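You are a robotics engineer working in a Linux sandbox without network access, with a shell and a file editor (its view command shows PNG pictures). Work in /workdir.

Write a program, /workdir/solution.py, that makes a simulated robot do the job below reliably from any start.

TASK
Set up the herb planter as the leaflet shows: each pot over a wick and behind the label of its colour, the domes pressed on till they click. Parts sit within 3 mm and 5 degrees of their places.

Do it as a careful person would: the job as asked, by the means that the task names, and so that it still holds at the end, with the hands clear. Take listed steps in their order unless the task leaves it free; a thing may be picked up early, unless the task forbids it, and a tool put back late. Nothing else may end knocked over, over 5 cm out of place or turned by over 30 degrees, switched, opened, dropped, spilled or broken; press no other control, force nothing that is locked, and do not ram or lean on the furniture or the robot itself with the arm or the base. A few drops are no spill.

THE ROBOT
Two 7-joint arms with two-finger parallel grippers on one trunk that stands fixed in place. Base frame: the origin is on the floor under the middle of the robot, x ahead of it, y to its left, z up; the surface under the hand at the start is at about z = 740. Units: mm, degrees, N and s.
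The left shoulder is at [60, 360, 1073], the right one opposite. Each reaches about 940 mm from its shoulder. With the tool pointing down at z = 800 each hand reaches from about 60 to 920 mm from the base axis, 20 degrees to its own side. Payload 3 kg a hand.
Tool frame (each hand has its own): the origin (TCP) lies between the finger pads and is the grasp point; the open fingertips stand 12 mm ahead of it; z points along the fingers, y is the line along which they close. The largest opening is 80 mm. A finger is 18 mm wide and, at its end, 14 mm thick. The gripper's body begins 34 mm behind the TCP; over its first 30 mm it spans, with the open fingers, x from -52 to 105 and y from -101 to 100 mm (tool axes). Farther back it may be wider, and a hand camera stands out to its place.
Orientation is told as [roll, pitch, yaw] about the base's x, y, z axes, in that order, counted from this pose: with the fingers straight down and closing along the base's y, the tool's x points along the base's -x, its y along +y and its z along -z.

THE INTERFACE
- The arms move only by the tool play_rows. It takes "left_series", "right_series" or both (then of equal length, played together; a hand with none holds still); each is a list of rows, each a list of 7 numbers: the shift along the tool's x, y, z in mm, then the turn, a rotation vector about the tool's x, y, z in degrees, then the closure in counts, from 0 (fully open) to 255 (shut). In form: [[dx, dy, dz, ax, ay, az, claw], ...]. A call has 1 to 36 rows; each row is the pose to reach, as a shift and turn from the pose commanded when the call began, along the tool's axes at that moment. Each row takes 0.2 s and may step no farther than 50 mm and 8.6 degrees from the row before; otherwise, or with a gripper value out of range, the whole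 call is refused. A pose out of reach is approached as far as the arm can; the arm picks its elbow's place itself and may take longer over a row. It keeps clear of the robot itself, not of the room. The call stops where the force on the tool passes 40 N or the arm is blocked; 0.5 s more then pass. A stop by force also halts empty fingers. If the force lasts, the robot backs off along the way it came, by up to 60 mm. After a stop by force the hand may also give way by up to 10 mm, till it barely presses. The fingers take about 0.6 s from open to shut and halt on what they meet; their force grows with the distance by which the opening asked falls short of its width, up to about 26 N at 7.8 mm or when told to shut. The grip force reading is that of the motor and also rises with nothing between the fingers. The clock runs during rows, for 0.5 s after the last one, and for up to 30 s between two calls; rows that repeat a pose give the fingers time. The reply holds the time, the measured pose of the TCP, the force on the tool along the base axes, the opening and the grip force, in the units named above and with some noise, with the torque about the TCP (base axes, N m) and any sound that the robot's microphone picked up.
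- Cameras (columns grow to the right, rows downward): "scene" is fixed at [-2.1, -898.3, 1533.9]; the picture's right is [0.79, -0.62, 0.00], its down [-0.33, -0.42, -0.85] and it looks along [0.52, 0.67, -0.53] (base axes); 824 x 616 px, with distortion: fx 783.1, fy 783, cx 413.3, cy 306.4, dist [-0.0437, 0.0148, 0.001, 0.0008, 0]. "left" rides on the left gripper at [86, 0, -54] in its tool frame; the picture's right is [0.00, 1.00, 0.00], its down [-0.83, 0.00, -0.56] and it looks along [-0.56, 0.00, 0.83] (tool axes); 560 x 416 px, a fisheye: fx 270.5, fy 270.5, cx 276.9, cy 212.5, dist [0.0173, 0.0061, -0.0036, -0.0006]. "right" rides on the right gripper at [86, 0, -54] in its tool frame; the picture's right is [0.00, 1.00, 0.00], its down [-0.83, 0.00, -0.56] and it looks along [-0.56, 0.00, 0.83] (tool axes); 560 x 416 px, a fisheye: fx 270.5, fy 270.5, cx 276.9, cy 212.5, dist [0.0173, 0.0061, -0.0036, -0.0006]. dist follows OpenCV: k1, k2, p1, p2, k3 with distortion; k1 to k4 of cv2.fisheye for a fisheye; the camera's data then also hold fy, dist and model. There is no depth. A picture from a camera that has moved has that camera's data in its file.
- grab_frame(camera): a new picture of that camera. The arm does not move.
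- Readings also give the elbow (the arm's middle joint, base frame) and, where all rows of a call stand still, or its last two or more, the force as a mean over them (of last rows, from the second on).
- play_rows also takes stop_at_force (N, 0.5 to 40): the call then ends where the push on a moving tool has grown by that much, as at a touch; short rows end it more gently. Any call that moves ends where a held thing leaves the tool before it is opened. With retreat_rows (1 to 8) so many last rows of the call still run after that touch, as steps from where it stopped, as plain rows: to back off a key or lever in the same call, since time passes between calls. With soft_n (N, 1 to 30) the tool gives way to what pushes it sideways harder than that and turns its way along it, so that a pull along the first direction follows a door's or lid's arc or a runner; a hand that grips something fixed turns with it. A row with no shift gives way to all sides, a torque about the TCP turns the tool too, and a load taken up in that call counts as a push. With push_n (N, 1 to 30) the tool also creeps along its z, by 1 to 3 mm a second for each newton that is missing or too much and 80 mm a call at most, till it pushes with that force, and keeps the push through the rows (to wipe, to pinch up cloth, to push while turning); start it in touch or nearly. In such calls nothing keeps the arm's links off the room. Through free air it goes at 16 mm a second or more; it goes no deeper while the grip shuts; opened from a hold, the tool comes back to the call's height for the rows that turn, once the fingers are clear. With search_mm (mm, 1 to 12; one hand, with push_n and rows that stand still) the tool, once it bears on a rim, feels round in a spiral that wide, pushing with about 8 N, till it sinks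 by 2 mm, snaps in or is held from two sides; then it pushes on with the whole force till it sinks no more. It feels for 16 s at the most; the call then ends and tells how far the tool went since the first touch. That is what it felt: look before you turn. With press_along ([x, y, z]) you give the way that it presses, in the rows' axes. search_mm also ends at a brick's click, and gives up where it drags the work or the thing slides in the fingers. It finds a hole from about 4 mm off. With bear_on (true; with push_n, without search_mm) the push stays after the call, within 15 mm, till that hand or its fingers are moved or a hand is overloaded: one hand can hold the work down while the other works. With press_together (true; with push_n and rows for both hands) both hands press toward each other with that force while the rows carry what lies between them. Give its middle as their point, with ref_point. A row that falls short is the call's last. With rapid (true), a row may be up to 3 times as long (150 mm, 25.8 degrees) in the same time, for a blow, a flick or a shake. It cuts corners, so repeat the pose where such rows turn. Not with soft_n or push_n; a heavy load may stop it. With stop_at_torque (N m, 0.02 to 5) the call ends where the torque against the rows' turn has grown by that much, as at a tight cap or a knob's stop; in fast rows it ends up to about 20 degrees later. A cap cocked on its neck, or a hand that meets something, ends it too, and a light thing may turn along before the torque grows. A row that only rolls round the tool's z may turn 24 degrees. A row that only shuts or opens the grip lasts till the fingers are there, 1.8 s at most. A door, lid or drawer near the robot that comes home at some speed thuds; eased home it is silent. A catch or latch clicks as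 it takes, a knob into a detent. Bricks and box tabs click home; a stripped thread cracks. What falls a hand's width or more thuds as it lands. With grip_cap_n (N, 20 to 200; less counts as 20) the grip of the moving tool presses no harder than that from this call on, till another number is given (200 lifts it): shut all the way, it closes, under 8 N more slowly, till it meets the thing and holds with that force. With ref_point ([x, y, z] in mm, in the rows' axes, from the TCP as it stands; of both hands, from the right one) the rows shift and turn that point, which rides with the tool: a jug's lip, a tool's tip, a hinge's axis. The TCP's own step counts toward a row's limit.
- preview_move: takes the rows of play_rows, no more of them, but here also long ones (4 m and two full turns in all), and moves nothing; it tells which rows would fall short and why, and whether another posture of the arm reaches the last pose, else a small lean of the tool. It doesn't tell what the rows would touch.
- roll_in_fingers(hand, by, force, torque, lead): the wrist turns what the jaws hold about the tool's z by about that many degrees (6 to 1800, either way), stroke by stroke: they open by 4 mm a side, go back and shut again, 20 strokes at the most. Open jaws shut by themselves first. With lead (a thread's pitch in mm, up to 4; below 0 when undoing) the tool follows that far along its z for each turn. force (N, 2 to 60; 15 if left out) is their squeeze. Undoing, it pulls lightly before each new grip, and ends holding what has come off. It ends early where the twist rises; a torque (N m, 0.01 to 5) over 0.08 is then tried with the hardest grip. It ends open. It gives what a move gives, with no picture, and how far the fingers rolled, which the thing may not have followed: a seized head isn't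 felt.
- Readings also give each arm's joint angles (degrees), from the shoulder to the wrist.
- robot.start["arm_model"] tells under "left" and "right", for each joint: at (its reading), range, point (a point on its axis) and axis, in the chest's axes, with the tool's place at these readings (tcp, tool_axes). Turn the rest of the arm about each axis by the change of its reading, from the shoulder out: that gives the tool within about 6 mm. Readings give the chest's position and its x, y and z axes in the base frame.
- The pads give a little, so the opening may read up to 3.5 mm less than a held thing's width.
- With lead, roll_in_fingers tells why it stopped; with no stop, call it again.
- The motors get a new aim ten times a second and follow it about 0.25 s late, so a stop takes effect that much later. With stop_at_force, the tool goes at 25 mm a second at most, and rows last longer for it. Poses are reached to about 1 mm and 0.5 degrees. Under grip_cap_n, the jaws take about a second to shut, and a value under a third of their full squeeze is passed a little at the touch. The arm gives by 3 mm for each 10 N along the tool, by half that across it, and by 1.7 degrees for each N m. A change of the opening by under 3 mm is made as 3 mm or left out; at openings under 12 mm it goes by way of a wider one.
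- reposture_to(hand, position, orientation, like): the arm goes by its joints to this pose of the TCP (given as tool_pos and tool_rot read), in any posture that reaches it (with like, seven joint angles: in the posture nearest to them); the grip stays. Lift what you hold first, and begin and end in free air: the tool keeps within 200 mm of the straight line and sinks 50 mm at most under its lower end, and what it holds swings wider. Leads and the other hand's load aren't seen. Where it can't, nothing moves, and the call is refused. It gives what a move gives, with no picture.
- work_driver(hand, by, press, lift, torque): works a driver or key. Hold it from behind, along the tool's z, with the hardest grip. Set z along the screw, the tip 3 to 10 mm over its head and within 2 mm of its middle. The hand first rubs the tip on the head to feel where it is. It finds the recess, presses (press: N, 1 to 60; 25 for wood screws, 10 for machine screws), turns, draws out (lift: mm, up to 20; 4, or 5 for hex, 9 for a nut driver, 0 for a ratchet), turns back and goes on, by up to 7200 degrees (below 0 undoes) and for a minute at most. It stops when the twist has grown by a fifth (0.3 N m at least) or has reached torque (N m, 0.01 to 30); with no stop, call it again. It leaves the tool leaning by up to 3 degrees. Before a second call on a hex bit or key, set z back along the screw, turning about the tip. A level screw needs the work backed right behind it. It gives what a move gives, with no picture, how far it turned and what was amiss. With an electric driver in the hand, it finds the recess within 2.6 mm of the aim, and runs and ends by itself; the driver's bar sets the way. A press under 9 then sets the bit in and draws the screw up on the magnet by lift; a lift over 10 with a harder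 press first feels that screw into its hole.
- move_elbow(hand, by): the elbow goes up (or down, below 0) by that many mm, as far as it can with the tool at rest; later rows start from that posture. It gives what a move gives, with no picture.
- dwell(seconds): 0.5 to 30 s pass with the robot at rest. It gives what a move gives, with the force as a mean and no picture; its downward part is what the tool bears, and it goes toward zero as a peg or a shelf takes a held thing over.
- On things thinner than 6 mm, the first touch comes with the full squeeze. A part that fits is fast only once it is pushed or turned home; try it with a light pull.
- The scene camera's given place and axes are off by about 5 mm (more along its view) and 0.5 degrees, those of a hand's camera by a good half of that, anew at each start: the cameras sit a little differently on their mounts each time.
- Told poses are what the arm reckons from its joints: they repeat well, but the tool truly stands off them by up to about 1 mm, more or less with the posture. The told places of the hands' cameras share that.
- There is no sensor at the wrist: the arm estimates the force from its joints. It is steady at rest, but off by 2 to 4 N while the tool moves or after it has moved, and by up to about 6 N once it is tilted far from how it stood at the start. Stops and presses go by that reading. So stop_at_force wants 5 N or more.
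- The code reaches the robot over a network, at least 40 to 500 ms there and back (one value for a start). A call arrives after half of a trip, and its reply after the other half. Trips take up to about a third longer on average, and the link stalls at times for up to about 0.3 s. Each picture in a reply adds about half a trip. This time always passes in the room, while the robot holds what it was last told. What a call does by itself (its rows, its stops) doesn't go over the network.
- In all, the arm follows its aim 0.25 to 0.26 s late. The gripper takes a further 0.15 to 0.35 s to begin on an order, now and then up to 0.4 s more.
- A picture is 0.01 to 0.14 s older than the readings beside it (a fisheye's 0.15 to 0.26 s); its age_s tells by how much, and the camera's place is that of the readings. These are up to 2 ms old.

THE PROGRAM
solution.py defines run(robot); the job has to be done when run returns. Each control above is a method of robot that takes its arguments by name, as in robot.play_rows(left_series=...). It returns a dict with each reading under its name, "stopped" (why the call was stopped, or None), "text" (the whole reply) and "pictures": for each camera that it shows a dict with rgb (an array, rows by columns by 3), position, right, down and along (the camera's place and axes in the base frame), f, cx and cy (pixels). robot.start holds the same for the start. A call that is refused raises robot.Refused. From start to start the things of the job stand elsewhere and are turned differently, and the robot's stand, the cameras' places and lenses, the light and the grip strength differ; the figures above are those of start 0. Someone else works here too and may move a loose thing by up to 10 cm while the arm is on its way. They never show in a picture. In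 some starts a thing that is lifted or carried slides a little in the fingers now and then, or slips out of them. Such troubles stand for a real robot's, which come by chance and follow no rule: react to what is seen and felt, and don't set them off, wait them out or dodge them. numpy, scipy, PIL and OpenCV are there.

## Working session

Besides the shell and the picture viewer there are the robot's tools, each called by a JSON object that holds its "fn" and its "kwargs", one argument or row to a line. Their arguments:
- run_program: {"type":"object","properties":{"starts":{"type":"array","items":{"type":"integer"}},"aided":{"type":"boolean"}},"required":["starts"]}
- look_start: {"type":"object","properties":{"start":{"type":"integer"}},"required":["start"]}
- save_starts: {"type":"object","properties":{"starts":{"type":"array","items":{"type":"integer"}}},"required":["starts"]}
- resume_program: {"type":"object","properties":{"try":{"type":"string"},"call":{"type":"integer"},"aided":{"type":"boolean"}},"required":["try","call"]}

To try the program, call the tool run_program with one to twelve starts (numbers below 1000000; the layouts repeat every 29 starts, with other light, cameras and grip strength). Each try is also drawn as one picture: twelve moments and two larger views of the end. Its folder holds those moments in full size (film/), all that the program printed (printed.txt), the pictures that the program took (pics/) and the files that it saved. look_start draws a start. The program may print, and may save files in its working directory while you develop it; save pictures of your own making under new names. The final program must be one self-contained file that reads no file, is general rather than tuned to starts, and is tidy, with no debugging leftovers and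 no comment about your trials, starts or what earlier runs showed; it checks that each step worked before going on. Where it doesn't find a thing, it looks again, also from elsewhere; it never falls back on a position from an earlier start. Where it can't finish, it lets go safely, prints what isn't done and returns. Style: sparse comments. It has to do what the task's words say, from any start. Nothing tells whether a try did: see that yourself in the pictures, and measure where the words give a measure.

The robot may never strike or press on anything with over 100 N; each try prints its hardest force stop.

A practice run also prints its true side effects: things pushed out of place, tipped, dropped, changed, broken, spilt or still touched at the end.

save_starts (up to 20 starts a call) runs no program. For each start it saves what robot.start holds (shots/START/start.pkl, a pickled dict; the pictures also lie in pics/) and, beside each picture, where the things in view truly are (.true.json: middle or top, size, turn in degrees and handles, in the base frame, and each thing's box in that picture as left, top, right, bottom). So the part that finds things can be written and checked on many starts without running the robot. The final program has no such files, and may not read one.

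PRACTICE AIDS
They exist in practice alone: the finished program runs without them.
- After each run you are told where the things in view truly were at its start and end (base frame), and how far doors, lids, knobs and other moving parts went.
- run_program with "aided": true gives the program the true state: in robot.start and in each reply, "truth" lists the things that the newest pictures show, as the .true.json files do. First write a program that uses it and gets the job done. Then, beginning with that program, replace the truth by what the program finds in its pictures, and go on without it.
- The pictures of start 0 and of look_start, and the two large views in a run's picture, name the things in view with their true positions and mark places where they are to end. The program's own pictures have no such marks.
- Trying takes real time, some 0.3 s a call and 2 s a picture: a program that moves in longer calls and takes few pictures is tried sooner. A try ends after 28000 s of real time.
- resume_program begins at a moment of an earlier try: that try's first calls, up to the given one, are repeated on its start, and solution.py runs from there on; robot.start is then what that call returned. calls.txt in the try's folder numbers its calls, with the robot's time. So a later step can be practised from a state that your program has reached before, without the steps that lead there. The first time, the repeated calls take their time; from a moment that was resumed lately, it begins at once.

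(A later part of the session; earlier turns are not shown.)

View /workdir/pics/a.png

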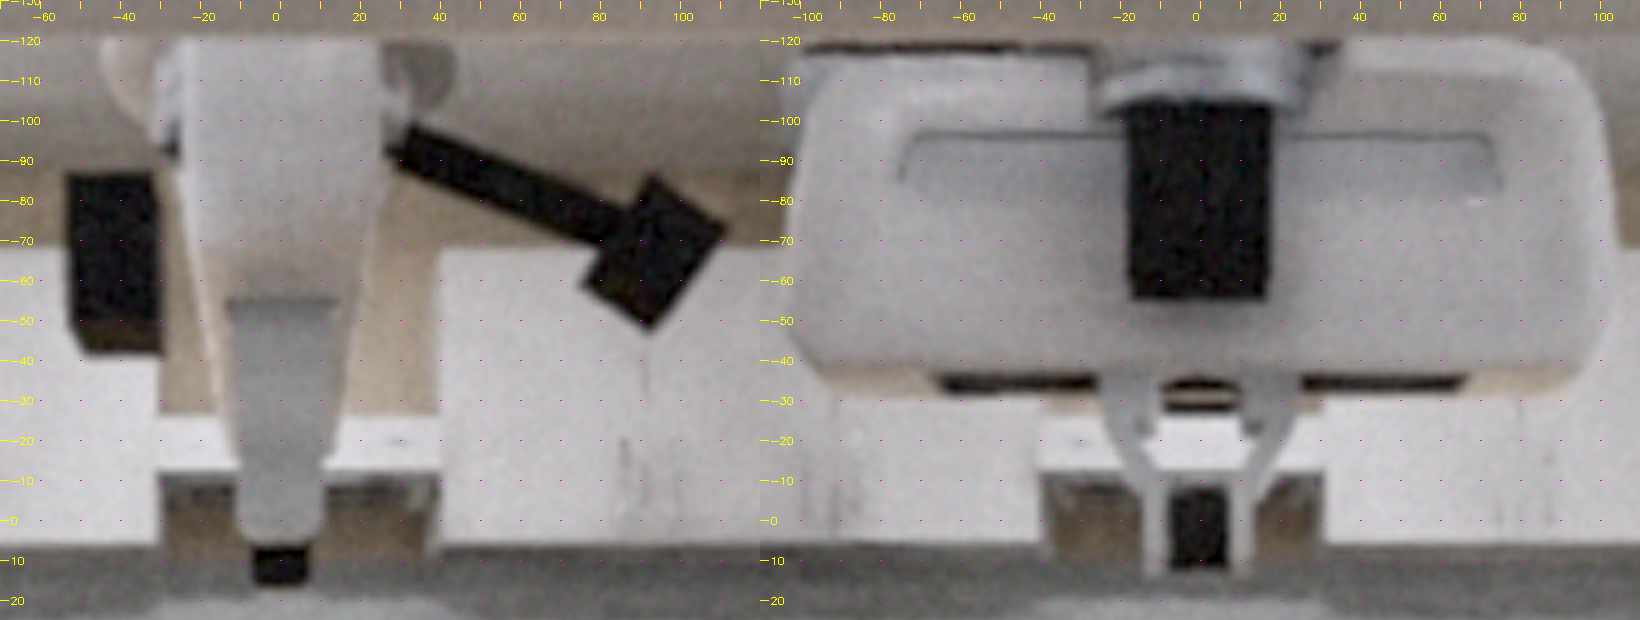

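```bash
cd /workdir
cat > solution.py <<'EOF'
import numpy as np, pickle, time
from scipy.spatial.transform import Rotation as Rot
R0=np.diag([-1.,1,-1])
def ori(yaw=0,lean=0):
    return Rot.from_euler('yz',[-lean,yaw],degrees=True).as_matrix()@R0
def run(robot):
    st={'r':robot.start,'left':0,'right':0}
    log=[]
    def pose(h):
        r=st['r']
        return np.array(r[h+'_tool_pos']),Rot.from_euler('xyz',r[h+'_tool_rot'],degrees=True).as_matrix()@R0
    def move(h,p=None,R=None,w=None,step=40,rep=1,say=None,**kw):
        p0,Ra=pose(h); p=p0 if p is None else np.array(p,float); R=Ra if R is None else R
        if w is not None: st[h]=int(round((80-w)/80*255))
        d=Ra.T@(p-p0); rv=Rot.from_matrix(Ra.T@R).as_rotvec(degrees=True)
        n=int(max(np.linalg.norm(d)/step,np.linalg.norm(rv)/8))+1
        rows=[[*map(float,d*k/n),*map(float,rv*k/n),st[h]] for k in range(1,n+1)]
        rows+=[rows[-1]]*rep
        r=robot.play_rows(**{h+'_series':rows},**kw); st['r']=r
        q,Q=pose(h)
        ex={k:v for k,v in r.items() if not k.startswith(('left','right','chest','text','truth','pictures','t')) and v is not None}
        if say or ex: print(say,r['t'],'pos',q,'err',(q-p).round(1),Rot.from_matrix(Q@R.T).as_rotvec(degrees=True).round(1),'F',r[h+'_ft_force'],'w',r[h+'_opening'],r[h+'_gripper_force'],ex)
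        return r
    def shot(h,tag):
        r=robot.grab_frame(camera=h)
        log.append((tag,h,r)); st['truth']=r['truth']
        return r
    def tr(name):
        print('   ',[(t['centre'],t['yaw'],t['tilt'],t['foot_top_z']) for t in st['truth'] if name in t['name']])
    def find(name,near):
        c=[np.array(t['centre']) for t in st['truth'] if name in t['name']]
        return min(c,key=lambda q:np.linalg.norm(q[:2]-near[:2]))
    T=np.array([640,5,0.]); Z=np.array([0,0,1.])
    def pp(h,name,a,ya,b,yb,lean,wo,wr,drop,F=8,keep=False):
        a=np.array(a,float);b=np.array(b,float)
        move(h,[*a[:2],940],ori(ya,lean),wo)
        move(h,a+Z*45,ori(ya,lean)); shot(h,name+'_pre')
        if 'deck' not in name: a[:2]=find(name,a)[:2]
        move(h,a+Z*25,ori(ya,lean),say='hover')
        move(h,a,ori(ya,lean),step=5,say='down',stop_at_force=8)
        move(h,w=0,rep=3,say='grip')
        move(h,a+Z*30,step=10,say='lift')
        move(h,[*a[:2],940])
        shot(h,name+'_held'); tr(name)
        move(h,[*b[:2],max(940,b[2]+drop+15)],ori(yb,lean))
        move(h,b+Z*(drop+6),ori(yb,lean),say='over')
        move(h,b+Z*(drop+4),ori(yb,lean),say='over2')
        shot(h,name+'_over'); tr(name); shot('scene',name+'_sc')
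        move(h,b-Z*6,ori(yb,lean),step=3,say='insert',stop_at_force=F)
        shot(h,name+'_in'); tr(name)
        if keep:
            r=move(h,b-Z*15,ori(yb,lean),step=1,say='press',stop_at_force=22); print(r['text'])
            shot(h,name+'_in2'); tr(name)
        move(h,w=wr,rep=3,say='open')
        move(h,pose(h)[0]+Z*30,step=10)
        move(h,[*b[:2],950])
        shot(h,name+'_done'); tr(name)
    move('right',[350,-450,1050],ori())
    for k,y in enumerate((-55,20,95)):
        pp('left','wick',T+[35,205+62*k,798],-55,T+[15,y,802],-20,(30,15,0)[k],35,30,16)
    pp('left','deck',T+[-135,-17.5,768],0,T+[15,-17.5,821],0,0,36,32,8)
    for n,a,y in(('yellow',[-160,225],-55),('blue',[-60,220],20),('orange',[-110,320],95)):
        pp('left',n,T+[*a,809],-45,T+[15,y,837],-45,15 if y<0 else 0,80,68,40)
    move('left',[350,450,1050],ori())
    for a,y,l in(([-160,-320],95,30),([-160,-220],20,15),([-76,-203],-55,0)):
        pp('right','dome',T+[*a,811],30,T+[15,y,893],30,l,40,35,12,keep=True)
    for n,a,y in(('basil',-272,95),('thyme',-344,20),('parsley',-200,-55)):
        pp('right',n,T+[35,a,795],0,T+[-38,y,838],0,20,52,46,22)
    pp('right','float',T+[86,-316,806],80,T+[15,-116,835],70,15,42,34,50)
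    move('right',[400,-350,1050],ori())
    shot('scene','end')
    pickle.dump(log,open('log.pkl','wb'))
    print('\n'*600)
EOF
```

```text
(no output)
```

{"fn": "run_program", "kwargs": {
  "starts": [5],
  "aided": true
}}

```text
start 5: the program ran to its end; ended at 384 s after 290 calls; force stops 0; side effects: none; picture: runs/004_start5/film.png
truly, at the start (base frame, mm): wick stick middle [675.0, 210.0, 778.0], turned -90.0 degrees; wick stick middle [675.0, 272.0, 778.0], turned -90.0 degrees; wick stick middle [675.0, 334.0, 778.0], turned -90.0 degrees; oak deck middle [490.0, 5.0, 758.0], turned -90.0 degrees; orange herb pot middle [530.0, 325.0, 794.0], turned -90.0 degrees; blue herb pot middle [580.0, 225.0, 794.0], turned -90.0 degrees; yellow herb pot middle [480.0, 230.0, 794.0], turned -90.0 degrees; basil label middle [675.0, -267.0, 777.0], turned -90.0 degrees; thyme label middle [675.0, -339.0, 777.0], turned -90.0 degrees; parsley label middle [675.0, -195.0, 777.0], turned -90.0 degrees; level float middle [726.0, -311.0, 781.0], turned -178.0 degrees; clear dome middle [480.0, -215.0, 780.0], turned -90.0 degrees; clear dome middle [564.0, -198.0, 780.0], turned 171.0 degrees; clear dome middle [480.0, -315.0, 780.0], turned -90.0 degrees; herb planter board middle [570.0, 5.0, 758.0], turned -90.0 degrees; planter trough middle [640.0, 5.0, 781.0], turned -90.0 degrees
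truly, at the end (base frame, mm): oak deck middle [491.0, 5.0, 758.0], turned -90.0 degrees; orange herb pot middle [656.0, 100.0, 817.0], turned -90.0 degrees; blue herb pot middle [655.0, 25.0, 817.0], turned -92.0 degrees; yellow herb pot middle [656.0, -49.0, 817.0], turned -90.0 degrees; basil label middle [613.0, 84.0, 759.0], turned -30.0 degrees; thyme label middle [602.0, 25.0, 780.0], turned -90.0 degrees; parsley label middle [603.0, -50.0, 780.0], turned -90.0 degrees; level float middle [656.0, -110.0, 798.0], turned 171.0 degrees; clear dome middle [655.0, 26.0, 862.0], turned -93.0 degrees; clear dome middle [656.0, -49.0, 862.0], turned 171.0 degrees; clear dome middle [656.0, 100.0, 862.0], turned -90.0 degrees
4] F [-0.2, 0.4, -0.8] w 35.2 42.2 {}
lift 337.7 pos [ 675.5 -194.6  825.2] err [0.5 0.4 0.2] [0. 0. 0.] F [0.0, 0.0, -1.2] w 35.2 41.8 {}
    [([674.0, -195.0, 921.0], -90.0, 0, [898.0, 944.0])]
over 342.5 pos [602.5 -50.7 866. ] err [ 0.5 -0.7  0. ] [0.1 0.1 0. ] F [-0.3, -0.4, -1.7] w 35.2 42.2 {}
over2 343.6 pos [601.7 -50.4 864.2] err [-0.3 -0.4  0.2] [-0.2 -0.3  0. ] F [-0.8, -0.7, -1.0] w 35.2 41.9 {}
    [([602.0, -50.0, 846.0], -90.0, 1, [822.0, 869.0])]
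insert 347.1 pos [602.3 -49.9 831.8] err [ 0.3  0.1 -0.2] [0.1 0.1 0. ] F [-1.9, -0.2, -2.1] w 35.2 41.7 {}
    [([602.0, -50.0, 813.0], -90.0, 0, [790.0, 837.0])]
open 349.0 pos [602.3 -50.  831.8] err [ 0.  -0.1  0. ] [0. 0. 0.] F [-2.0, -0.2, -1.9] w 46.2 0.0 {}
    [([603.0, -50.0, 780.0], -90.0, 0, [757.0, 803.0])]
hover 358.0 pos [ 725.4 -310.8  831.3] err [-0.6  0.2  0.3] [ 0.1 -0.1  0.3] F [0.6, -0.4, 0.1] w 42.2 0.0 {}
down 360.0 pos [ 726.7 -311.5  805.7] err [ 0.7 -0.5 -0.3] [ 0.1 -0.1 -0.2] F [-1.0, -2.1, -0.2] w 42.2 0.1 {}
grip 361.9 pos [ 726.9 -311.6  805.6] err [ 0.2 -0.1 -0.1] [-0.2  0.1  0. ] F [-0.1, -1.8, -0.5] w 20.6 41.6 {}
lift 363.5 pos [ 725.7 -311.7  836. ] err [-0.3 -0.7  0. ] [0. 0. 0.] F [-0.1, -1.6, -0.9] w 20.6 41.6 {}
    [([726.0, -310.0, 916.0], -178.0, 1, [875.0, 957.0])]
over 368.7 pos [ 654.6 -111.1  891.2] err [-0.4 -0.1  0.2] [ 0.2  0.1 -0. ] F [-0.9, -1.4, -0.5] w 20.6 41.4 {}
over2 369.8 pos [ 655.5 -111.4  889.2] err [ 0.5 -0.4  0.2] [ 0.1  0.2 -0. ] F [-0.3, -1.9, -0.2] w 20.6 42.5 {}
    [([656.0, -111.0, 863.0], 171.0, 0, [822.0, 904.0])]
insert 375.3 pos [ 655.4 -110.7  828.3] err [ 0.4  0.3 -0.7] [-0.2 -0.2 -0.1] F [-0.8, -1.6, -1.5] w 20.6 41.6 {}
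    [([656.0, -110.0, 802.0], 171.0, 0, [761.0, 843.0])]
open 377.4 pos [ 655.4 -110.7  828.4] err [0.  0.  0.1] [0. 0. 0.] F [-0.8, -1.7, -1.9] w 33.6 0.0 {}
    [([656.0, -110.0, 798.0], 171.0, 0, [757.0, 839.0])]
```

```bash
cd /workdir/runs/004_start5; grep -v '^$' printed.txt | grep -v -E '^(left|right|chest|t:)' | cut -c1-230 | head -120
```

```text
hover 7.8 pos [675.1 210.7 823.8] err [0.1 0.7 0.8] [0.  0.1 0.1] F [0.6, 1.4, 0.5] w 34.8 0.0 {}
down 9.8 pos [674.8 209.7 797.3] err [-0.2 -0.3 -0.7] [0.  0.1 0.2] F [0.6, -0.8, -0.2] w 34.8 0.1 {}
grip 11.7 pos [674.9 209.8 797.4] err [0.1 0.1 0.1] [-0.   0.  -0.6] F [0.6, -1.1, -0.3] w 9.8 42.3 {}
lift 13.3 pos [674.6 209.8 828.1] err [-0.4 -0.2  0.1] [-0.   0.1  0.1] F [-0.4, 0.3, 0.5] w 9.8 41.6 {}
    [([674.0, 209.0, 921.0], -89.0, 0, [893.0, 948.0]), ([675.0, 272.0, 778.0], -90.0, 0, [751.0, 806.0]), ([675.0, 334.0, 778.0], -90.0, 0, [751.0, 806.0])]
over 18.8 pos [654.8 -49.7 823.6] err [-0.2  0.3 -0.4] [0.1 0.1 0. ] F [0.2, -2.2, -0.6] w 9.8 42.4 {}
over2 19.8 pos [655.1 -49.4 822.6] err [0.1 0.6 0.6] [0.1 0.2 0. ] F [0.7, -2.0, 0.2] w 9.8 42.4 {}
    [([655.0, -49.0, 804.0], -54.0, 0, [776.0, 831.0]), ([675.0, 272.0, 778.0], -90.0, 0, [751.0, 806.0]), ([675.0, 334.0, 778.0], -90.0, 0, [751.0, 806.0])]
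insert 22.8 pos [655.2 -50.5 803.3] err [ 0.2 -0.5  7.3] [-0.1 -0.2 -0. ] F [0.4, -0.1, -1.5] w 9.8 41.8 {'stopped': "stopped in row 9 (left hand): the force on the tool changed by as much as was asked; the commanded pose now lies
    [([655.0, -51.0, 785.0], -54.0, 0, [757.0, 812.0]), ([675.0, 272.0, 778.0], -90.0, 0, [751.0, 806.0]), ([675.0, 334.0, 778.0], -90.0, 0, [751.0, 806.0])]
open 24.9 pos [655.1 -50.6 803.3] err [-0.1 -0.1  0. ] [0. 0. 0.] F [0.4, -0.1, -1.5] w 29.8 0.0 {}
    [([655.0, -51.0, 784.0], -54.0, 0, [757.0, 812.0]), ([675.0, 272.0, 778.0], -90.0, 0, [751.0, 806.0]), ([675.0, 334.0, 778.0], -90.0, 0, [751.0, 806.0])]
hover 33.6 pos [674.4 271.8 823.9] err [-0.6 -0.2  0.9] [-0.3  0.   0. ] F [0.7, 0.8, 0.7] w 34.8 0.1 {}
down 35.6 pos [675.4 272.2 798. ] err [0.4 0.2 0. ] [-0.   0.4 -0.2] F [1.3, 2.0, 3.8] w 34.8 0.0 {}
grip 37.5 pos [675.3 272.1 798.3] err [-0.1 -0.1  0.3] [ 0.4 -0.1 -0. ] F [1.5, 0.9, 1.7] w 9.8 42.0 {}
lift 39.0 pos [675.  272.  827.6] err [ 0.   0.  -0.4] [ 0.1 -0.1  0. ] F [-0.2, -1.1, -0.7] w 9.8 41.9 {}
    [([655.0, -51.0, 784.0], -54.0, 0, [757.0, 812.0]), ([675.0, 272.0, 920.0], -89.0, 0, [893.0, 948.0]), ([675.0, 334.0, 778.0], -90.0, 0, [751.0, 806.0])]
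over 44.4 pos [654.7  25.5 824. ] err [-0.3  0.5  0. ] [0.  0.3 0.3] F [-0.4, 1.1, 1.2] w 9.8 42.2 {}
over2 45.5 pos [654.8  25.4 821.8] err [-0.2  0.4 -0.2] [0.  0.3 0.3] F [0.9, 1.2, 0.4] w 9.8 41.8 {}
    [([655.0, -51.0, 784.0], -54.0, 0, [757.0, 812.0]), ([655.0, 25.0, 802.0], -53.0, 0, [775.0, 830.0]), ([675.0, 334.0, 778.0], -90.0, 0, [751.0, 806.0])]
insert 48.5 pos [654.9  24.7 804.2] err [-0.1 -0.3  8.2] [ 0.2 -0.2 -0.3] F [1.8, 0.8, 0.9] w 9.8 41.7 {'stopped': "stopped in row 9 (left hand): the force on the tool changed by as much as was asked; the commanded pose now lies o
    [([655.0, -51.0, 784.0], -54.0, 0, [757.0, 812.0]), ([655.0, 25.0, 785.0], -54.0, 1, [757.0, 812.0]), ([675.0, 334.0, 778.0], -90.0, 0, [751.0, 806.0])]
open 50.6 pos [654.9  24.6 804.2] err [ 0.  -0.1  0. ] [0.  0.  0.1] F [1.8, 0.7, 0.4] w 29.8 0.1 {}
    [([655.0, -51.0, 784.0], -54.0, 0, [757.0, 812.0]), ([656.0, 25.0, 784.0], -54.0, 0, [757.0, 812.0]), ([675.0, 334.0, 778.0], -90.0, 0, [751.0, 806.0])]
hover 59.1 pos [674.7 334.7 822.3] err [-0.3  0.7 -0.7] [0.2 0.3 0. ] F [1.9, 0.0, 1.1] w 34.8 0.1 {}
down 61.0 pos [675.  333.5 798.8] err [ 0.  -0.5  0.8] [-0.1 -0.2  0.1] F [0.3, 0.4, 0.6] w 34.8 0.1 {}
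grip 62.9 pos [675.  333.5 798.8] err [0. 0. 0.] [-0.  -0.  -0.1] F [0.4, 0.3, 0.8] w 9.8 42.4 {}
lift 64.3 pos [675.3 334.4 827.3] err [ 0.3  0.4 -0.7] [0.  0.  0.1] F [1.7, 0.0, -0.2] w 9.8 42.3 {}
    [([655.0, -51.0, 784.0], -54.0, 0, [757.0, 812.0]), ([655.0, 25.0, 784.0], -54.0, 0, [757.0, 812.0]), ([675.0, 334.0, 920.0], -88.0, 0, [893.0, 948.0])]
over 69.9 pos [654.6 101.2 824.2] err [-0.4  1.2  0.2] [-0.1  0.1  0.5] F [1.7, 0.6, 0.5] w 9.8 42.6 {}
over2 70.9 pos [655.   99.6 822.1] err [ 0.  -0.4  0.1] [-0.1  0.1  0. ] F [1.9, 1.3, 0.8] w 9.8 41.6 {}
    [([655.0, -51.0, 784.0], -54.0, 0, [757.0, 812.0]), ([655.0, 25.0, 784.0], -54.0, 0, [757.0, 812.0]), ([655.0, 100.0, 802.0], -54.0, 0, [775.0, 830.0])]
insert 73.8 pos [656.1  99.6 804.6] err [ 1.1 -0.4  8.6] [-0.1  0.1  0. ] F [1.6, 0.2, 2.3] w 9.8 41.9 {'stopped': "stopped in row 9 (left hand): the force on the tool changed by as much as was asked; the commanded pose now lies o
    [([655.0, -51.0, 784.0], -54.0, 0, [757.0, 812.0]), ([656.0, 25.0, 784.0], -54.0, 0, [757.0, 812.0]), ([656.0, 100.0, 785.0], -54.0, 0, [757.0, 812.0])]
open 76.0 pos [655.  100.2 804.4] err [-1.1  0.6 -0.2] [ 0.4 -0.3 -0. ] F [1.0, 0.7, 1.4] w 29.8 0.0 {}
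    [([655.0, -50.0, 784.0], -54.0, 0, [757.0, 812.0]), ([655.0, 25.0, 784.0], -54.0, 0, [757.0, 812.0]), ([655.0, 100.0, 784.0], -54.0, 0, [757.0, 812.0])]
hover 84.0 pos [505.2 -12.9 793.6] err [ 0.2 -0.4  0.6] [-0.2 -0.   0.1] F [0.4, 0.1, 0.7] w 35.8 0.0 {}
down 86.1 pos [504.6 -12.4 767.8] err [-0.4  0.1 -0.2] [ 0.3 -0.3  0. ] F [0.5, 0.6, 1.1] w 35.8 0.0 {}
grip 88.0 pos [504.6 -12.4 767.9] err [0.  0.  0.1] [-0.1 -0.  -0. ] F [0.3, 0.7, 1.1] w 21.6 42.1 {}
lift 89.3 pos [505.9 -12.7 798.5] err [ 0.9 -0.2  0.5] [0.1 0.  0. ] F [1.1, 1.2, 0.9] w 0.0 32.9 {'stopped': 'stopped in row 5 (left hand): the held thing left the tool; the commanded pose is now the measured one', 'stopped in ro
    [([491.0, 5.0, 758.0], -90.0, 0, [751.0, 766.0])]
over 94.3 pos [654.1 -12.7 835.1] err [-0.9 -0.2  0.1] [ 0.   0.2 -0.1] F [1.1, 0.8, -0.2] w 0.0 32.5 {}
over2 95.4 pos [655.5 -12.2 833.4] err [0.5 0.3 0.4] [ 0.   0.2 -0.1] F [-1.1, 0.7, 0.7] w 0.0 32.5 {}
    [([491.0, 5.0, 758.0], -90.0, 0, [751.0, 766.0])]
insert 98.2 pos [654.8 -12.5 814.7] err [-0.2  0.  -0.3] [ 0.1 -0.5  0.4] F [0.8, 1.0, 0.1] w 0.0 32.4 {}
    [([491.0, 5.0, 758.0], -90.0, 0, [751.0, 766.0])]
open 100.4 pos [654.9 -12.5 814.8] err [0.1 0.  0.1] [0. 0. 0.] F [0.8, 1.0, 0.0] w 32.0 0.0 {}
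    [([491.0, 5.0, 758.0], -90.0, 0, [751.0, 766.0])]
hover 109.2 pos [479.6 230.4 834.2] err [-0.4  0.4  0.2] [-0.2  0.3  0.1] F [0.7, 2.0, 0.8] w 80.0 0.1 {}
down 111.2 pos [480.2 229.7 808.8] err [ 0.2 -0.3 -0.2] [0.3 0.1 0. ] F [1.0, 0.3, 2.1] w 80.0 0.1 {}
grip 113.1 pos [480.2 229.7 808.9] err [0.  0.  0.1] [0. 0. 0.] F [1.0, 0.2, 2.0] w 57.2 41.3 {}
lift 114.7 pos [479.2 229.2 839.3] err [-0.8 -0.8  0.3] [0. 0. 0.] F [0.6, 1.5, -0.1] w 57.2 42.2 {}
    [([480.0, 231.0, 925.0], -90.0, 0, [882.0, 968.0])]
over 120.5 pos [654.8 -49.5 883.4] err [-0.2  0.5  0.4] [ 0.3 -0.1 -0. ] F [0.2, 0.7, 0.9] w 57.2 41.4 {}
over2 121.6 pos [655.3 -50.8 881.1] err [ 0.3 -0.8  0.1] [-0.1  0.3  0. ] F [-0.7, 1.0, 0.2] w 57.2 41.6 {}
    [([655.0, -51.0, 866.0], -90.0, 0, [823.0, 909.0])]
insert 126.3 pos [655.  -49.4 831.9] err [0.  0.6 0.9] [-0.1 -0.2  0. ] F [0.9, -1.0, 4.1] w 57.2 41.8 {}
    [([655.0, -49.0, 817.0], -90.0, 0, [774.0, 860.0])]
open 128.4 pos [654.5 -49.4 830.8] err [-0.5  0.  -1.1] [ 0.1  0.1 -0. ] F [2.9, -1.6, 1.2] w 68.0 0.0 {}
    [([654.0, -49.0, 817.0], -90.0, 0, [774.0, 860.0])]
hover 137.0 pos [575.3 220.3 833.7] err [ 0.3  0.3 -0.3] [-0.1  0.1  0. ] F [1.0, 1.0, 1.9] w 80.0 0.0 {}
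down 138.8 pos [574.6 219.7 808.9] err [-0.4 -0.3 -0.1] [-0.1  0.1  0. ] F [1.2, -1.6, 1.4] w 80.0 0.0 {}
grip 140.9 pos [574.6 219.6 808.9] err [ 0.  -0.1  0. ] [ 0.1 -0.1  0. ] F [1.2, -1.9, 1.5] w 57.2 42.4 {}
lift 142.6 pos [574.9 219.5 839.5] err [-0.1 -0.5  0.5] [-0.1  0.1  0. ] F [1.8, -0.7, -1.2] w 57.2 41.8 {}
    [([575.0, 220.0, 925.0], -91.0, 0, [882.0, 968.0])]
over 148.1 pos [654.7  25.  883. ] err [-0.3  0.   0. ] [ 0.3 -0.3 -0. ] F [0.7, -1.4, 0.5] w 57.2 41.9 {}
over2 149.1 pos [655.2  26.  881.3] err [0.2 1.  0.3] [-0.2 -0.1 -0. ] F [0.8, -0.3, 0.3] w 57.2 41.6 {}
    [([655.0, 25.0, 867.0], -91.0, 0, [823.0, 910.0])]
insert 153.8 pos [655.   24.7 831.6] err [ 0.  -0.3  0.6] [-0.2 -0.1 -0. ] F [1.2, -0.1, 2.4] w 57.2 41.8 {}
    [([655.0, 24.0, 817.0], -91.0, 0, [774.0, 860.0])]
open 155.8 pos [655.1  24.6 830.8] err [ 0.1 -0.1 -0.8] [0.3 0.4 0. ] F [0.7, -0.4, 0.3] w 68.0 0.1 {}
    [([655.0, 24.0, 817.0], -91.0, 0, [774.0, 860.0])]
hover 164.4 pos [530.3 325.4 834.1] err [0.3 0.4 0.1] [-0.2  0.1 -0.2] F [1.9, 0.0, 1.3] w 80.0 0.0 {}
down 166.4 pos [530.8 324.2 809.5] err [ 0.8 -0.8  0.5] [ 0.2 -0.2 -0.2] F [1.8, 0.5, 2.5] w 80.0 0.1 {}
grip 168.3 pos [530.7 324.1 809.6] err [-0.1 -0.1  0.1] [0. 0. 0.] F [1.7, 0.5, 2.3] w 56.8 41.5 {}
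lift 169.8 pos [529.  325.5 838.9] err [-1.   0.5 -0.1] [0. 0. 0.] F [0.1, 0.0, -0.1] w 56.8 42.2 {}
    [([530.0, 326.0, 925.0], -90.0, 0, [882.0, 968.0])]
over 175.0 pos [655.4 100.7 882.7] err [ 0.4  0.7 -0.3] [ 0.1 -0.1  0.4] F [1.7, 0.9, 1.7] w 56.8 42.4 {}
over2 176.1 pos [654.5  99.3 880.7] err [-0.5 -0.7 -0.3] [ 0.1 -0.1 -0.1] F [2.7, 0.4, 2.8] w 56.8 41.7 {}
    [([654.0, 100.0, 865.0], -90.0, 0, [822.0, 908.0])]
insert 180.9 pos [655.7 100.3 832.5] err [0.7 0.3 1.5] [ 0.1 -0.1 -0.1] F [2.2, -0.3, 4.4] w 56.8 42.0 {}
    [([655.0, 101.0, 817.0], -90.0, 0, [774.0, 860.0])]
open 182.8 pos [655.9 100.3 831.6] err [ 0.2  0.  -0.9] [-0.4  0.2 -0. ] F [2.2, -0.2, 2.0] w 68.0 0.1 {}
    [([655.0, 101.0, 817.0], -90.0, 0, [774.0, 860.0])]
hover 194.5 pos [ 479.8 -315.   836.8] err [-0.2  0.   0.8] [-0.1  0.1  0. ] F [-0.3, -1.2, -1.4] w 40.0 0.1 {}
down 196.6 pos [ 479.9 -315.3  810.7] err [-0.1 -0.3 -0.3] [-0.1  0.  -0. ] F [-1.3, -2.2, -0.9] w 40.0 0.1 {}
grip 198.4 pos [ 479.9 -315.4  810.9] err [ 0.  -0.1  0.2] [0.1 0.  0. ] F [-0.7, -1.9, -0.1] w 12.8 42.3 {}
lift 200.1 pos [ 479.4 -314.7  840.8] err [-0.6  0.3 -0.2] [-0.1 -0.   0.1] F [-0.7, -1.3, -2.0] w 12.8 41.6 {}
    [([480.0, -215.0, 780.0], -90.0, 0, [751.0, 810.0]), ([564.0, -198.0, 780.0], 171.0, 0, [751.0, 810.0]), ([481.0, -315.0, 909.0], -90.0, 0, [880.0, 939.0])]
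over 206.9 pos [654.7 100.5 911.7] err [-0.3  0.5  0.7] [ 0.1 -0.1  0.2] F [-1.1, -0.9, -2.4] w 12.8 42.1 {}
over2 208.0 pos [655.7  99.9 909.1] err [ 0.7 -0.1  0.1] [ 0.  -0.1 -0.3] F [-0.6, -1.7, -1.7] w 12.8 42.3 {}
    [([480.0, -215.0, 780.0], -90.0, 0, [751.0, 810.0]), ([564.0, -198.0, 780.0], 171.0, 0, [751.0, 810.0]), ([656.0, 100.0, 879.0], -90.0, 0, [849.0, 908.0])]
insert 211.0 pos [654.8 100.6 893. ] err [-0.2  0.6  6. ] [ 0.2 -0.2  0.3] F [-1.6, -1.7, -1.3] w 12.8 42.2 {'stopped': "stopped in row 9 (right hand): the force on the tool changed by as much as was asked; the commanded pose now 
    [([480.0, -215.0, 780.0], -90.0, 0, [751.0, 810.0]), ([564.0, -198.0, 780.0], 171.0, 0, [751.0, 810.0]), ([655.0, 101.0, 863.0], -90.0, 0, [833.0, 892.0])]
press 215.0 pos [655.7 100.2 892.1] err [ 0.7  0.2 14.1] [ 0.2 -0.2  0.3] F [-1.3, -1.9, 2.1] w 12.8 42.3 {'stopped': "stopped in row 16 (right hand): the force on the tool changed by as much as was asked; the commanded pose now l
heard: snap
stopped in row 16 (right hand): the force on the tool changed by as much as was asked; the commanded pose now lies on the row's line, as far along as the tool got
    [([480.0, -215.0, 780.0], -90.0, 0, [751.0, 810.0]), ([564.0, -198.0, 780.0], 171.0, 0, [751.0, 810.0]), ([656.0, 101.0, 861.0], -90.0, 0, [832.0, 891.0])]
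open 216.9 pos [655.6 100.4 890.9] err [-0.1  0.2 -1.2] [0. 0. 0.] F [-1.5, -1.1, -1.3] w 34.8 0.0 {}
    [([480.0, -215.0, 780.0], -90.0, 0, [751.0, 810.0]), ([564.0, -198.0, 780.0], 171.0, 0, [751.0, 810.0]), ([657.0, 100.0, 862.0], -90.0, 1, [832.0, 891.0])]
hover 225.5 pos [ 480.1 -215.4  835.7] err [ 0.1 -0.4 -0.3] [ 0.2  0.2 -0. ] F [-0.9, -1.6, -1.4] w 39.8 0.0 {}
down 227.3 pos [ 479.9 -215.4  811.4] err [-0.1 -0.4  0.4] [-0.1 -0.2 -0.1] F [0.8, -0.5, -0.3] w 39.8 0.0 {}
grip 229.2 pos [ 479.9 -215.5  811.4] err [ 0.  -0.1  0. ] [0. 0. 0.] F [0.7, -0.3, -0.1] w 12.8 42.1 {}
lift 230.6 pos [ 479.8 -214.8  840.4] err [-0.2  0.2 -0.6] [0. 0. 0.] F [0.5, 0.4, -1.0] w 12.8 42.0 {}
    [([481.0, -214.0, 907.0], -93.0, 0, [878.0, 937.0]), ([564.0, -198.0, 780.0], 171.0, 0, [751.0, 810.0]), ([656.0, 100.0, 862.0], -90.0, 0, [832.0, 891.0])]
over 235.8 pos [655.5  24.7 911.2] err [ 0.5 -0.3  0.2] [ 0.4  0.2 -0.1] F [-0.2, -0.5, -1.3] w 12.8 42.1 {}
over2 236.9 pos [655.   25.7 909.1] err [0.  0.7 0.1] [-0.3  0.1 -0.1] F [-0.3, 0.0, -1.3] w 12.8 42.0 {}
    [([655.0, 26.0, 876.0], -93.0, 0, [847.0, 906.0]), ([564.0, -198.0, 780.0], 171.0, 0, [751.0, 810.0]), ([656.0, 100.0, 862.0], -90.0, 0, [832.0, 891.0])]
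insert 239.7 pos [655.7  25.7 895.4] err [0.7 0.7 8.4] [ 0.  -0.1 -0.1] F [-1.0, -0.9, -0.2] w 12.8 42.2 {'stopped': "stopped in row 8 (right hand): the force on the tool changed by as much as was asked; the commanded pose now lie
    [([656.0, 26.0, 863.0], -93.0, 0, [833.0, 892.0]), ([564.0, -198.0, 780.0], 171.0, 0, [751.0, 810.0]), ([656.0, 100.0, 862.0], -90.0, 0, [832.0, 891.0])]
press 243.8 pos [655.5  25.1 893.9] err [ 0.5  0.1 15.9] [ 0.4 -0.6  0. ] F [-0.6, -0.3, 1.0] w 12.8 42.0 {'stopped': "stopped in row 16 (right hand): the force on the tool changed by as much as was asked; the commanded pose now l
heard: snap
stopped in row 16 (right hand): the force on the tool changed by as much as was asked; the commanded pose now lies on the row's line, as far along as the tool got
    [([656.0, 25.0, 861.0], -93.0, 0, [832.0, 891.0]), ([564.0, -198.0, 780.0], 171.0, 0, [751.0, 810.0]), ([656.0, 100.0, 862.0], -90.0, 0, [832.0, 891.0])]
open 246.0 pos [655.7  24.7 893.5] err [ 0.2 -0.4 -0.4] [-0.5  0.2 -0.1] F [-0.2, -0.5, -1.0] w 34.8 0.0 {}
    [([655.0, 25.0, 862.0], -93.0, 0, [832.0, 891.0]), ([564.0, -198.0, 780.0], 171.0, 0, [751.0, 810.0]), ([656.0, 100.0, 862.0], -90.0, 0, [832.0, 891.0])]
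hover 254.0 pos [ 564.  -198.2  836.2] err [ 0.  -0.2  0.2] [ 0.   0.1 -0.1] F [1.5, 0.7, 0.6] w 39.8 0.1 {}
down 256.0 pos [ 564.4 -197.3  811.2] err [0.4 0.7 0.2] [ 0.   0.1 -0.1] F [0.9, 0.4, 1.1] w 39.8 0.0 {}
grip 257.9 pos [ 564.4 -197.3  811.3] err [0.  0.  0.1] [0. 0. 0.] F [1.1, 0.4, 0.9] w 12.8 41.9 {}
lift 259.4 pos [ 563.5 -198.   840.9] err [-0.5  0.  -0.1] [0. 0. 0.] F [0.5, -0.1, -0.5] w 12.8 41.7 {}
```

View /workdir/runs/004_start5/film.png

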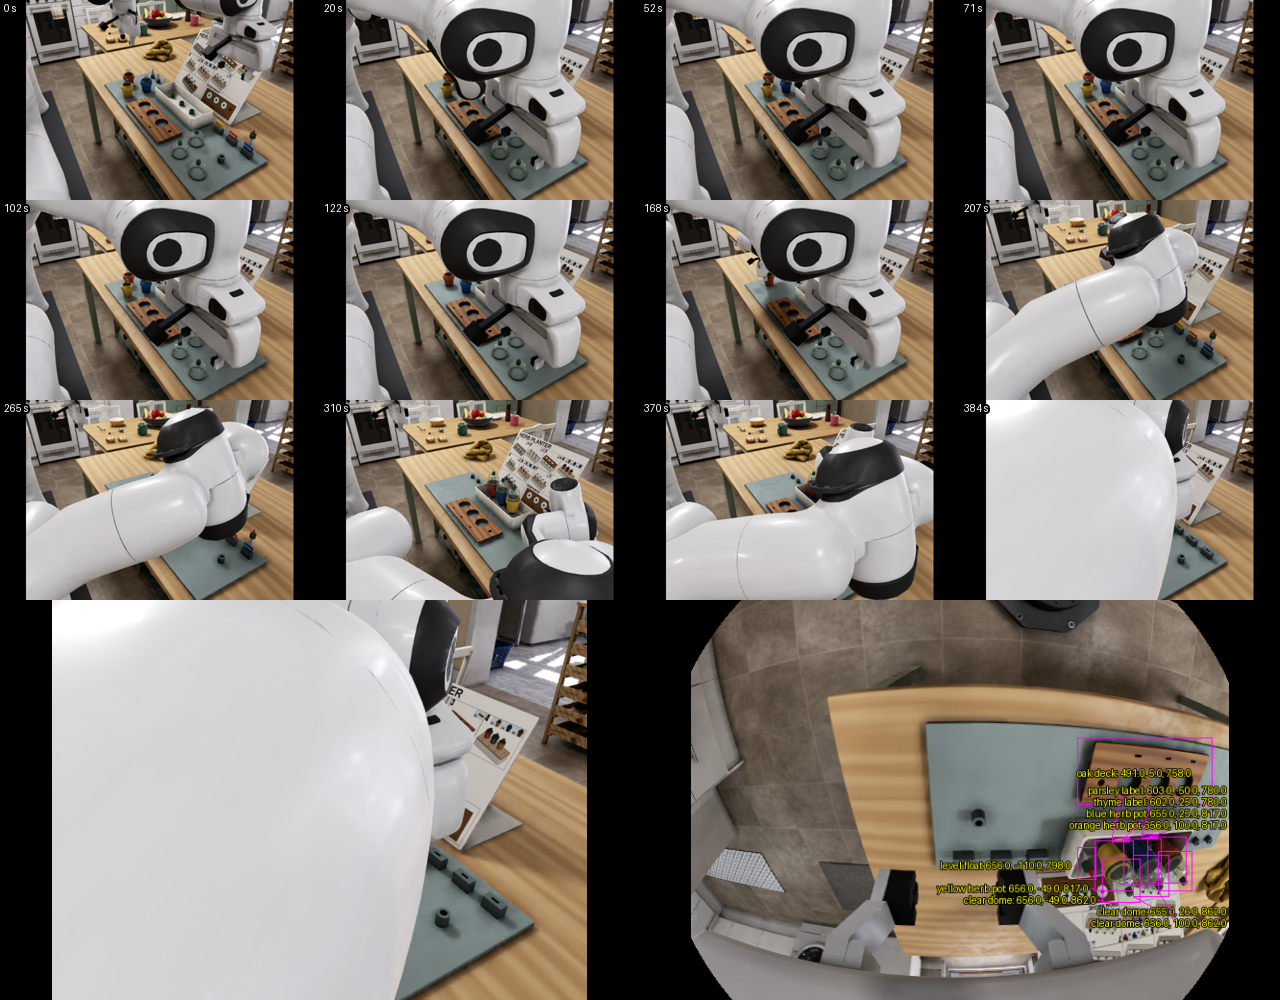

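```bash
cd /workdir; grep -v '^$' runs/004_start5/printed.txt | grep -E 'stopped|heard' | sed -n '4,6p' | cut -c1-900; grep -v '^$' runs/004_start5/printed.txt | grep -v -E '^(left|right|chest|t:)' | cut -c1-200 | sed -n '130,150p'; python3 -c "
import pickle,cv2,numpy as np
log=pickle.load(open('runs/004_start5/log.pkl','rb'))
L={}
for t,h,r in log: L.setdefault(t,[]).append(r['pictures'][h]['rgb'][...,::-1])
sel=[('wick_over',0),('wick_over',2),('deck_pre',0),('yellow_pre',0),('orange_over',0),('dome_over',0),('dome_over',2),('basil_held',0),('float_held',0)]
ims=[L[t][i].copy() for t,i in sel]
cv2.imwrite('pics/a.png',np.vstack([np.hstack(ims[r*3:r*3+3]) for r in range(3)]))
"
```

```text
lift 89.3 pos [505.9 -12.7 798.5] err [ 0.9 -0.2  0.5] [0.1 0.  0. ] F [1.1, 1.2, 0.9] w 0.0 32.9 {'stopped': 'stopped in row 5 (left hand): the held thing left the tool; the commanded pose is now the measured one', 'stopped in row 5 (left hand)': 'the held thing left the tool; the commanded pose is now the measured one'}
insert 211.0 pos [654.8 100.6 893. ] err [-0.2  0.6  6. ] [ 0.2 -0.2  0.3] F [-1.6, -1.7, -1.3] w 12.8 42.2 {'stopped': "stopped in row 9 (right hand): the force on the tool changed by as much as was asked; the commanded pose now lies on the row's line, as far along as the tool got", 'stopped in row 9 (right hand)': "the force on the tool changed by as much as was asked; the commanded pose now lies on the row's line, as far along as the tool got"}
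press 215.0 pos [655.7 100.2 892.1] err [ 0.7  0.2 14.1] [ 0.2 -0.2  0.3] F [-1.3, -1.9, 2.1] w 12.8 42.3 {'stopped': "stopped in row 16 (right hand): the force on the tool changed by as much as was asked; the commanded pose now lies on the row's line, as far along as the tool got", 'heard': 'snap', 'stopped in row 16 (right hand)': "the force on the tool changed by as much as was asked; the commanded pose now lies on the row's line, as far along as the tool got"}
    [([655.0, 25.0, 862.0], -93.0, 0, [832.0, 891.0]), ([655.0, -49.0, 861.0], 171.0, 1, [832.0, 891.0]), ([656.0, 100.0, 862.0], -90.0, 0, [832.0, 891.0])]
open 274.3 pos [654.5 -49.6 891. ] err [-1.2 -0.3 -0.9] [-0.5  0.2 -0. ] F [1.1, 0.8, -1.3] w 34.8 0.1 {}
    [([655.0, 25.0, 862.0], -93.0, 0, [832.0, 891.0]), ([656.0, -49.0, 862.0], 171.0, 1, [832.0, 891.0]), ([656.0, 100.0, 862.0], -90.0, 0, [832.0, 891.0])]
hover 282.2 pos [ 674.6 -266.8  819.5] err [-0.4  0.2 -0.5] [-0.3  0.2  0.3] F [0.2, 0.2, -1.7] w 51.8 0.0 {}
down 284.1 pos [ 675.3 -267.3  795.3] err [ 0.3 -0.3  0.3] [ 0.1 -0.  -0.2] F [-0.5, 0.8, -1.1] w 51.8 0.0 {}
grip 286.0 pos [ 675.3 -267.4  795.4] err [ 0.  -0.1  0.1] [0. 0. 0.] F [-0.6, 0.7, -0.7] w 35.2 42.2 {}
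lift 287.4 pos [ 674.2 -266.7  824.8] err [-0.8  0.3 -0.2] [0. 0. 0.] F [-0.5, 0.0, -2.2] w 35.2 42.1 {}
    [([674.0, -267.0, 922.0], -90.0, 0, [899.0, 945.0])]
over 292.9 pos [605.7  85.3 935.1] err [  3.7 -14.7  69.1] [ 0.  -0.2  0. ] F [1.1, 0.0, -0.5] w 35.2 42.7 {}
over2 293.7 pos [605.5  85.8 923. ] err [  3.5 -14.2  59. ] [ 0.1 -0.3 -0.5] F [0.0, -1.1, -0.6] w 35.2 42.0 {}
    [([605.0, 86.0, 905.0], -90.0, 0, [882.0, 928.0])]
insert 295.6 pos [606.   85.9 914.1] err [  4.  -14.1  82.1] [-0.  -0.2 -0.5] F [0.2, 0.0, -0.6] w 35.2 41.5 {}
    [([606.0, 86.0, 896.0], -90.0, 0, [873.0, 919.0])]
open 297.7 pos [606.1  85.9 914.2] err [0.1 0.  0.1] [0. 0. 0.] F [0.2, -0.1, -0.4] w 46.2 0.1 {'heard': 'thud'}
    [([613.0, 84.0, 759.0], -30.0, 90, [757.0, 761.0])]
hover 306.5 pos [ 674.6 -339.   820. ] err [-0.4  0.   0. ] [0.1 0.  0.1] F [0.3, 0.3, -0.3] w 52.2 0.1 {}
down 308.5 pos [ 675.5 -339.4  795. ] err [ 0.5 -0.4  0. ] [0.1 0.  0.1] F [-1.7, -1.1, -1.2] w 52.2 0.0 {}
grip 310.4 pos [ 675.3 -338.9  795.2] err [-0.2  0.5  0.2] [-0.3  0.2 -0. ] F [-1.0, -0.4, -1.5] w 35.2 42.0 {}
lift 311.9 pos [ 675.1 -338.9  824.9] err [ 0.1  0.1 -0.1] [0. 0. 0.] F [-0.3, -0.1, -2.5] w 35.2 41.8 {}
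    [([675.0, -339.0, 922.0], -90.0, 0, [899.0, 945.0])]
over 317.6 pos [603.1  24.2 866.3] err [ 1.1 -0.8  0.3] [ 0.2 -0.  -0. ] F [-0.1, -0.7, -0.5] w 35.2 42.1 {}
```

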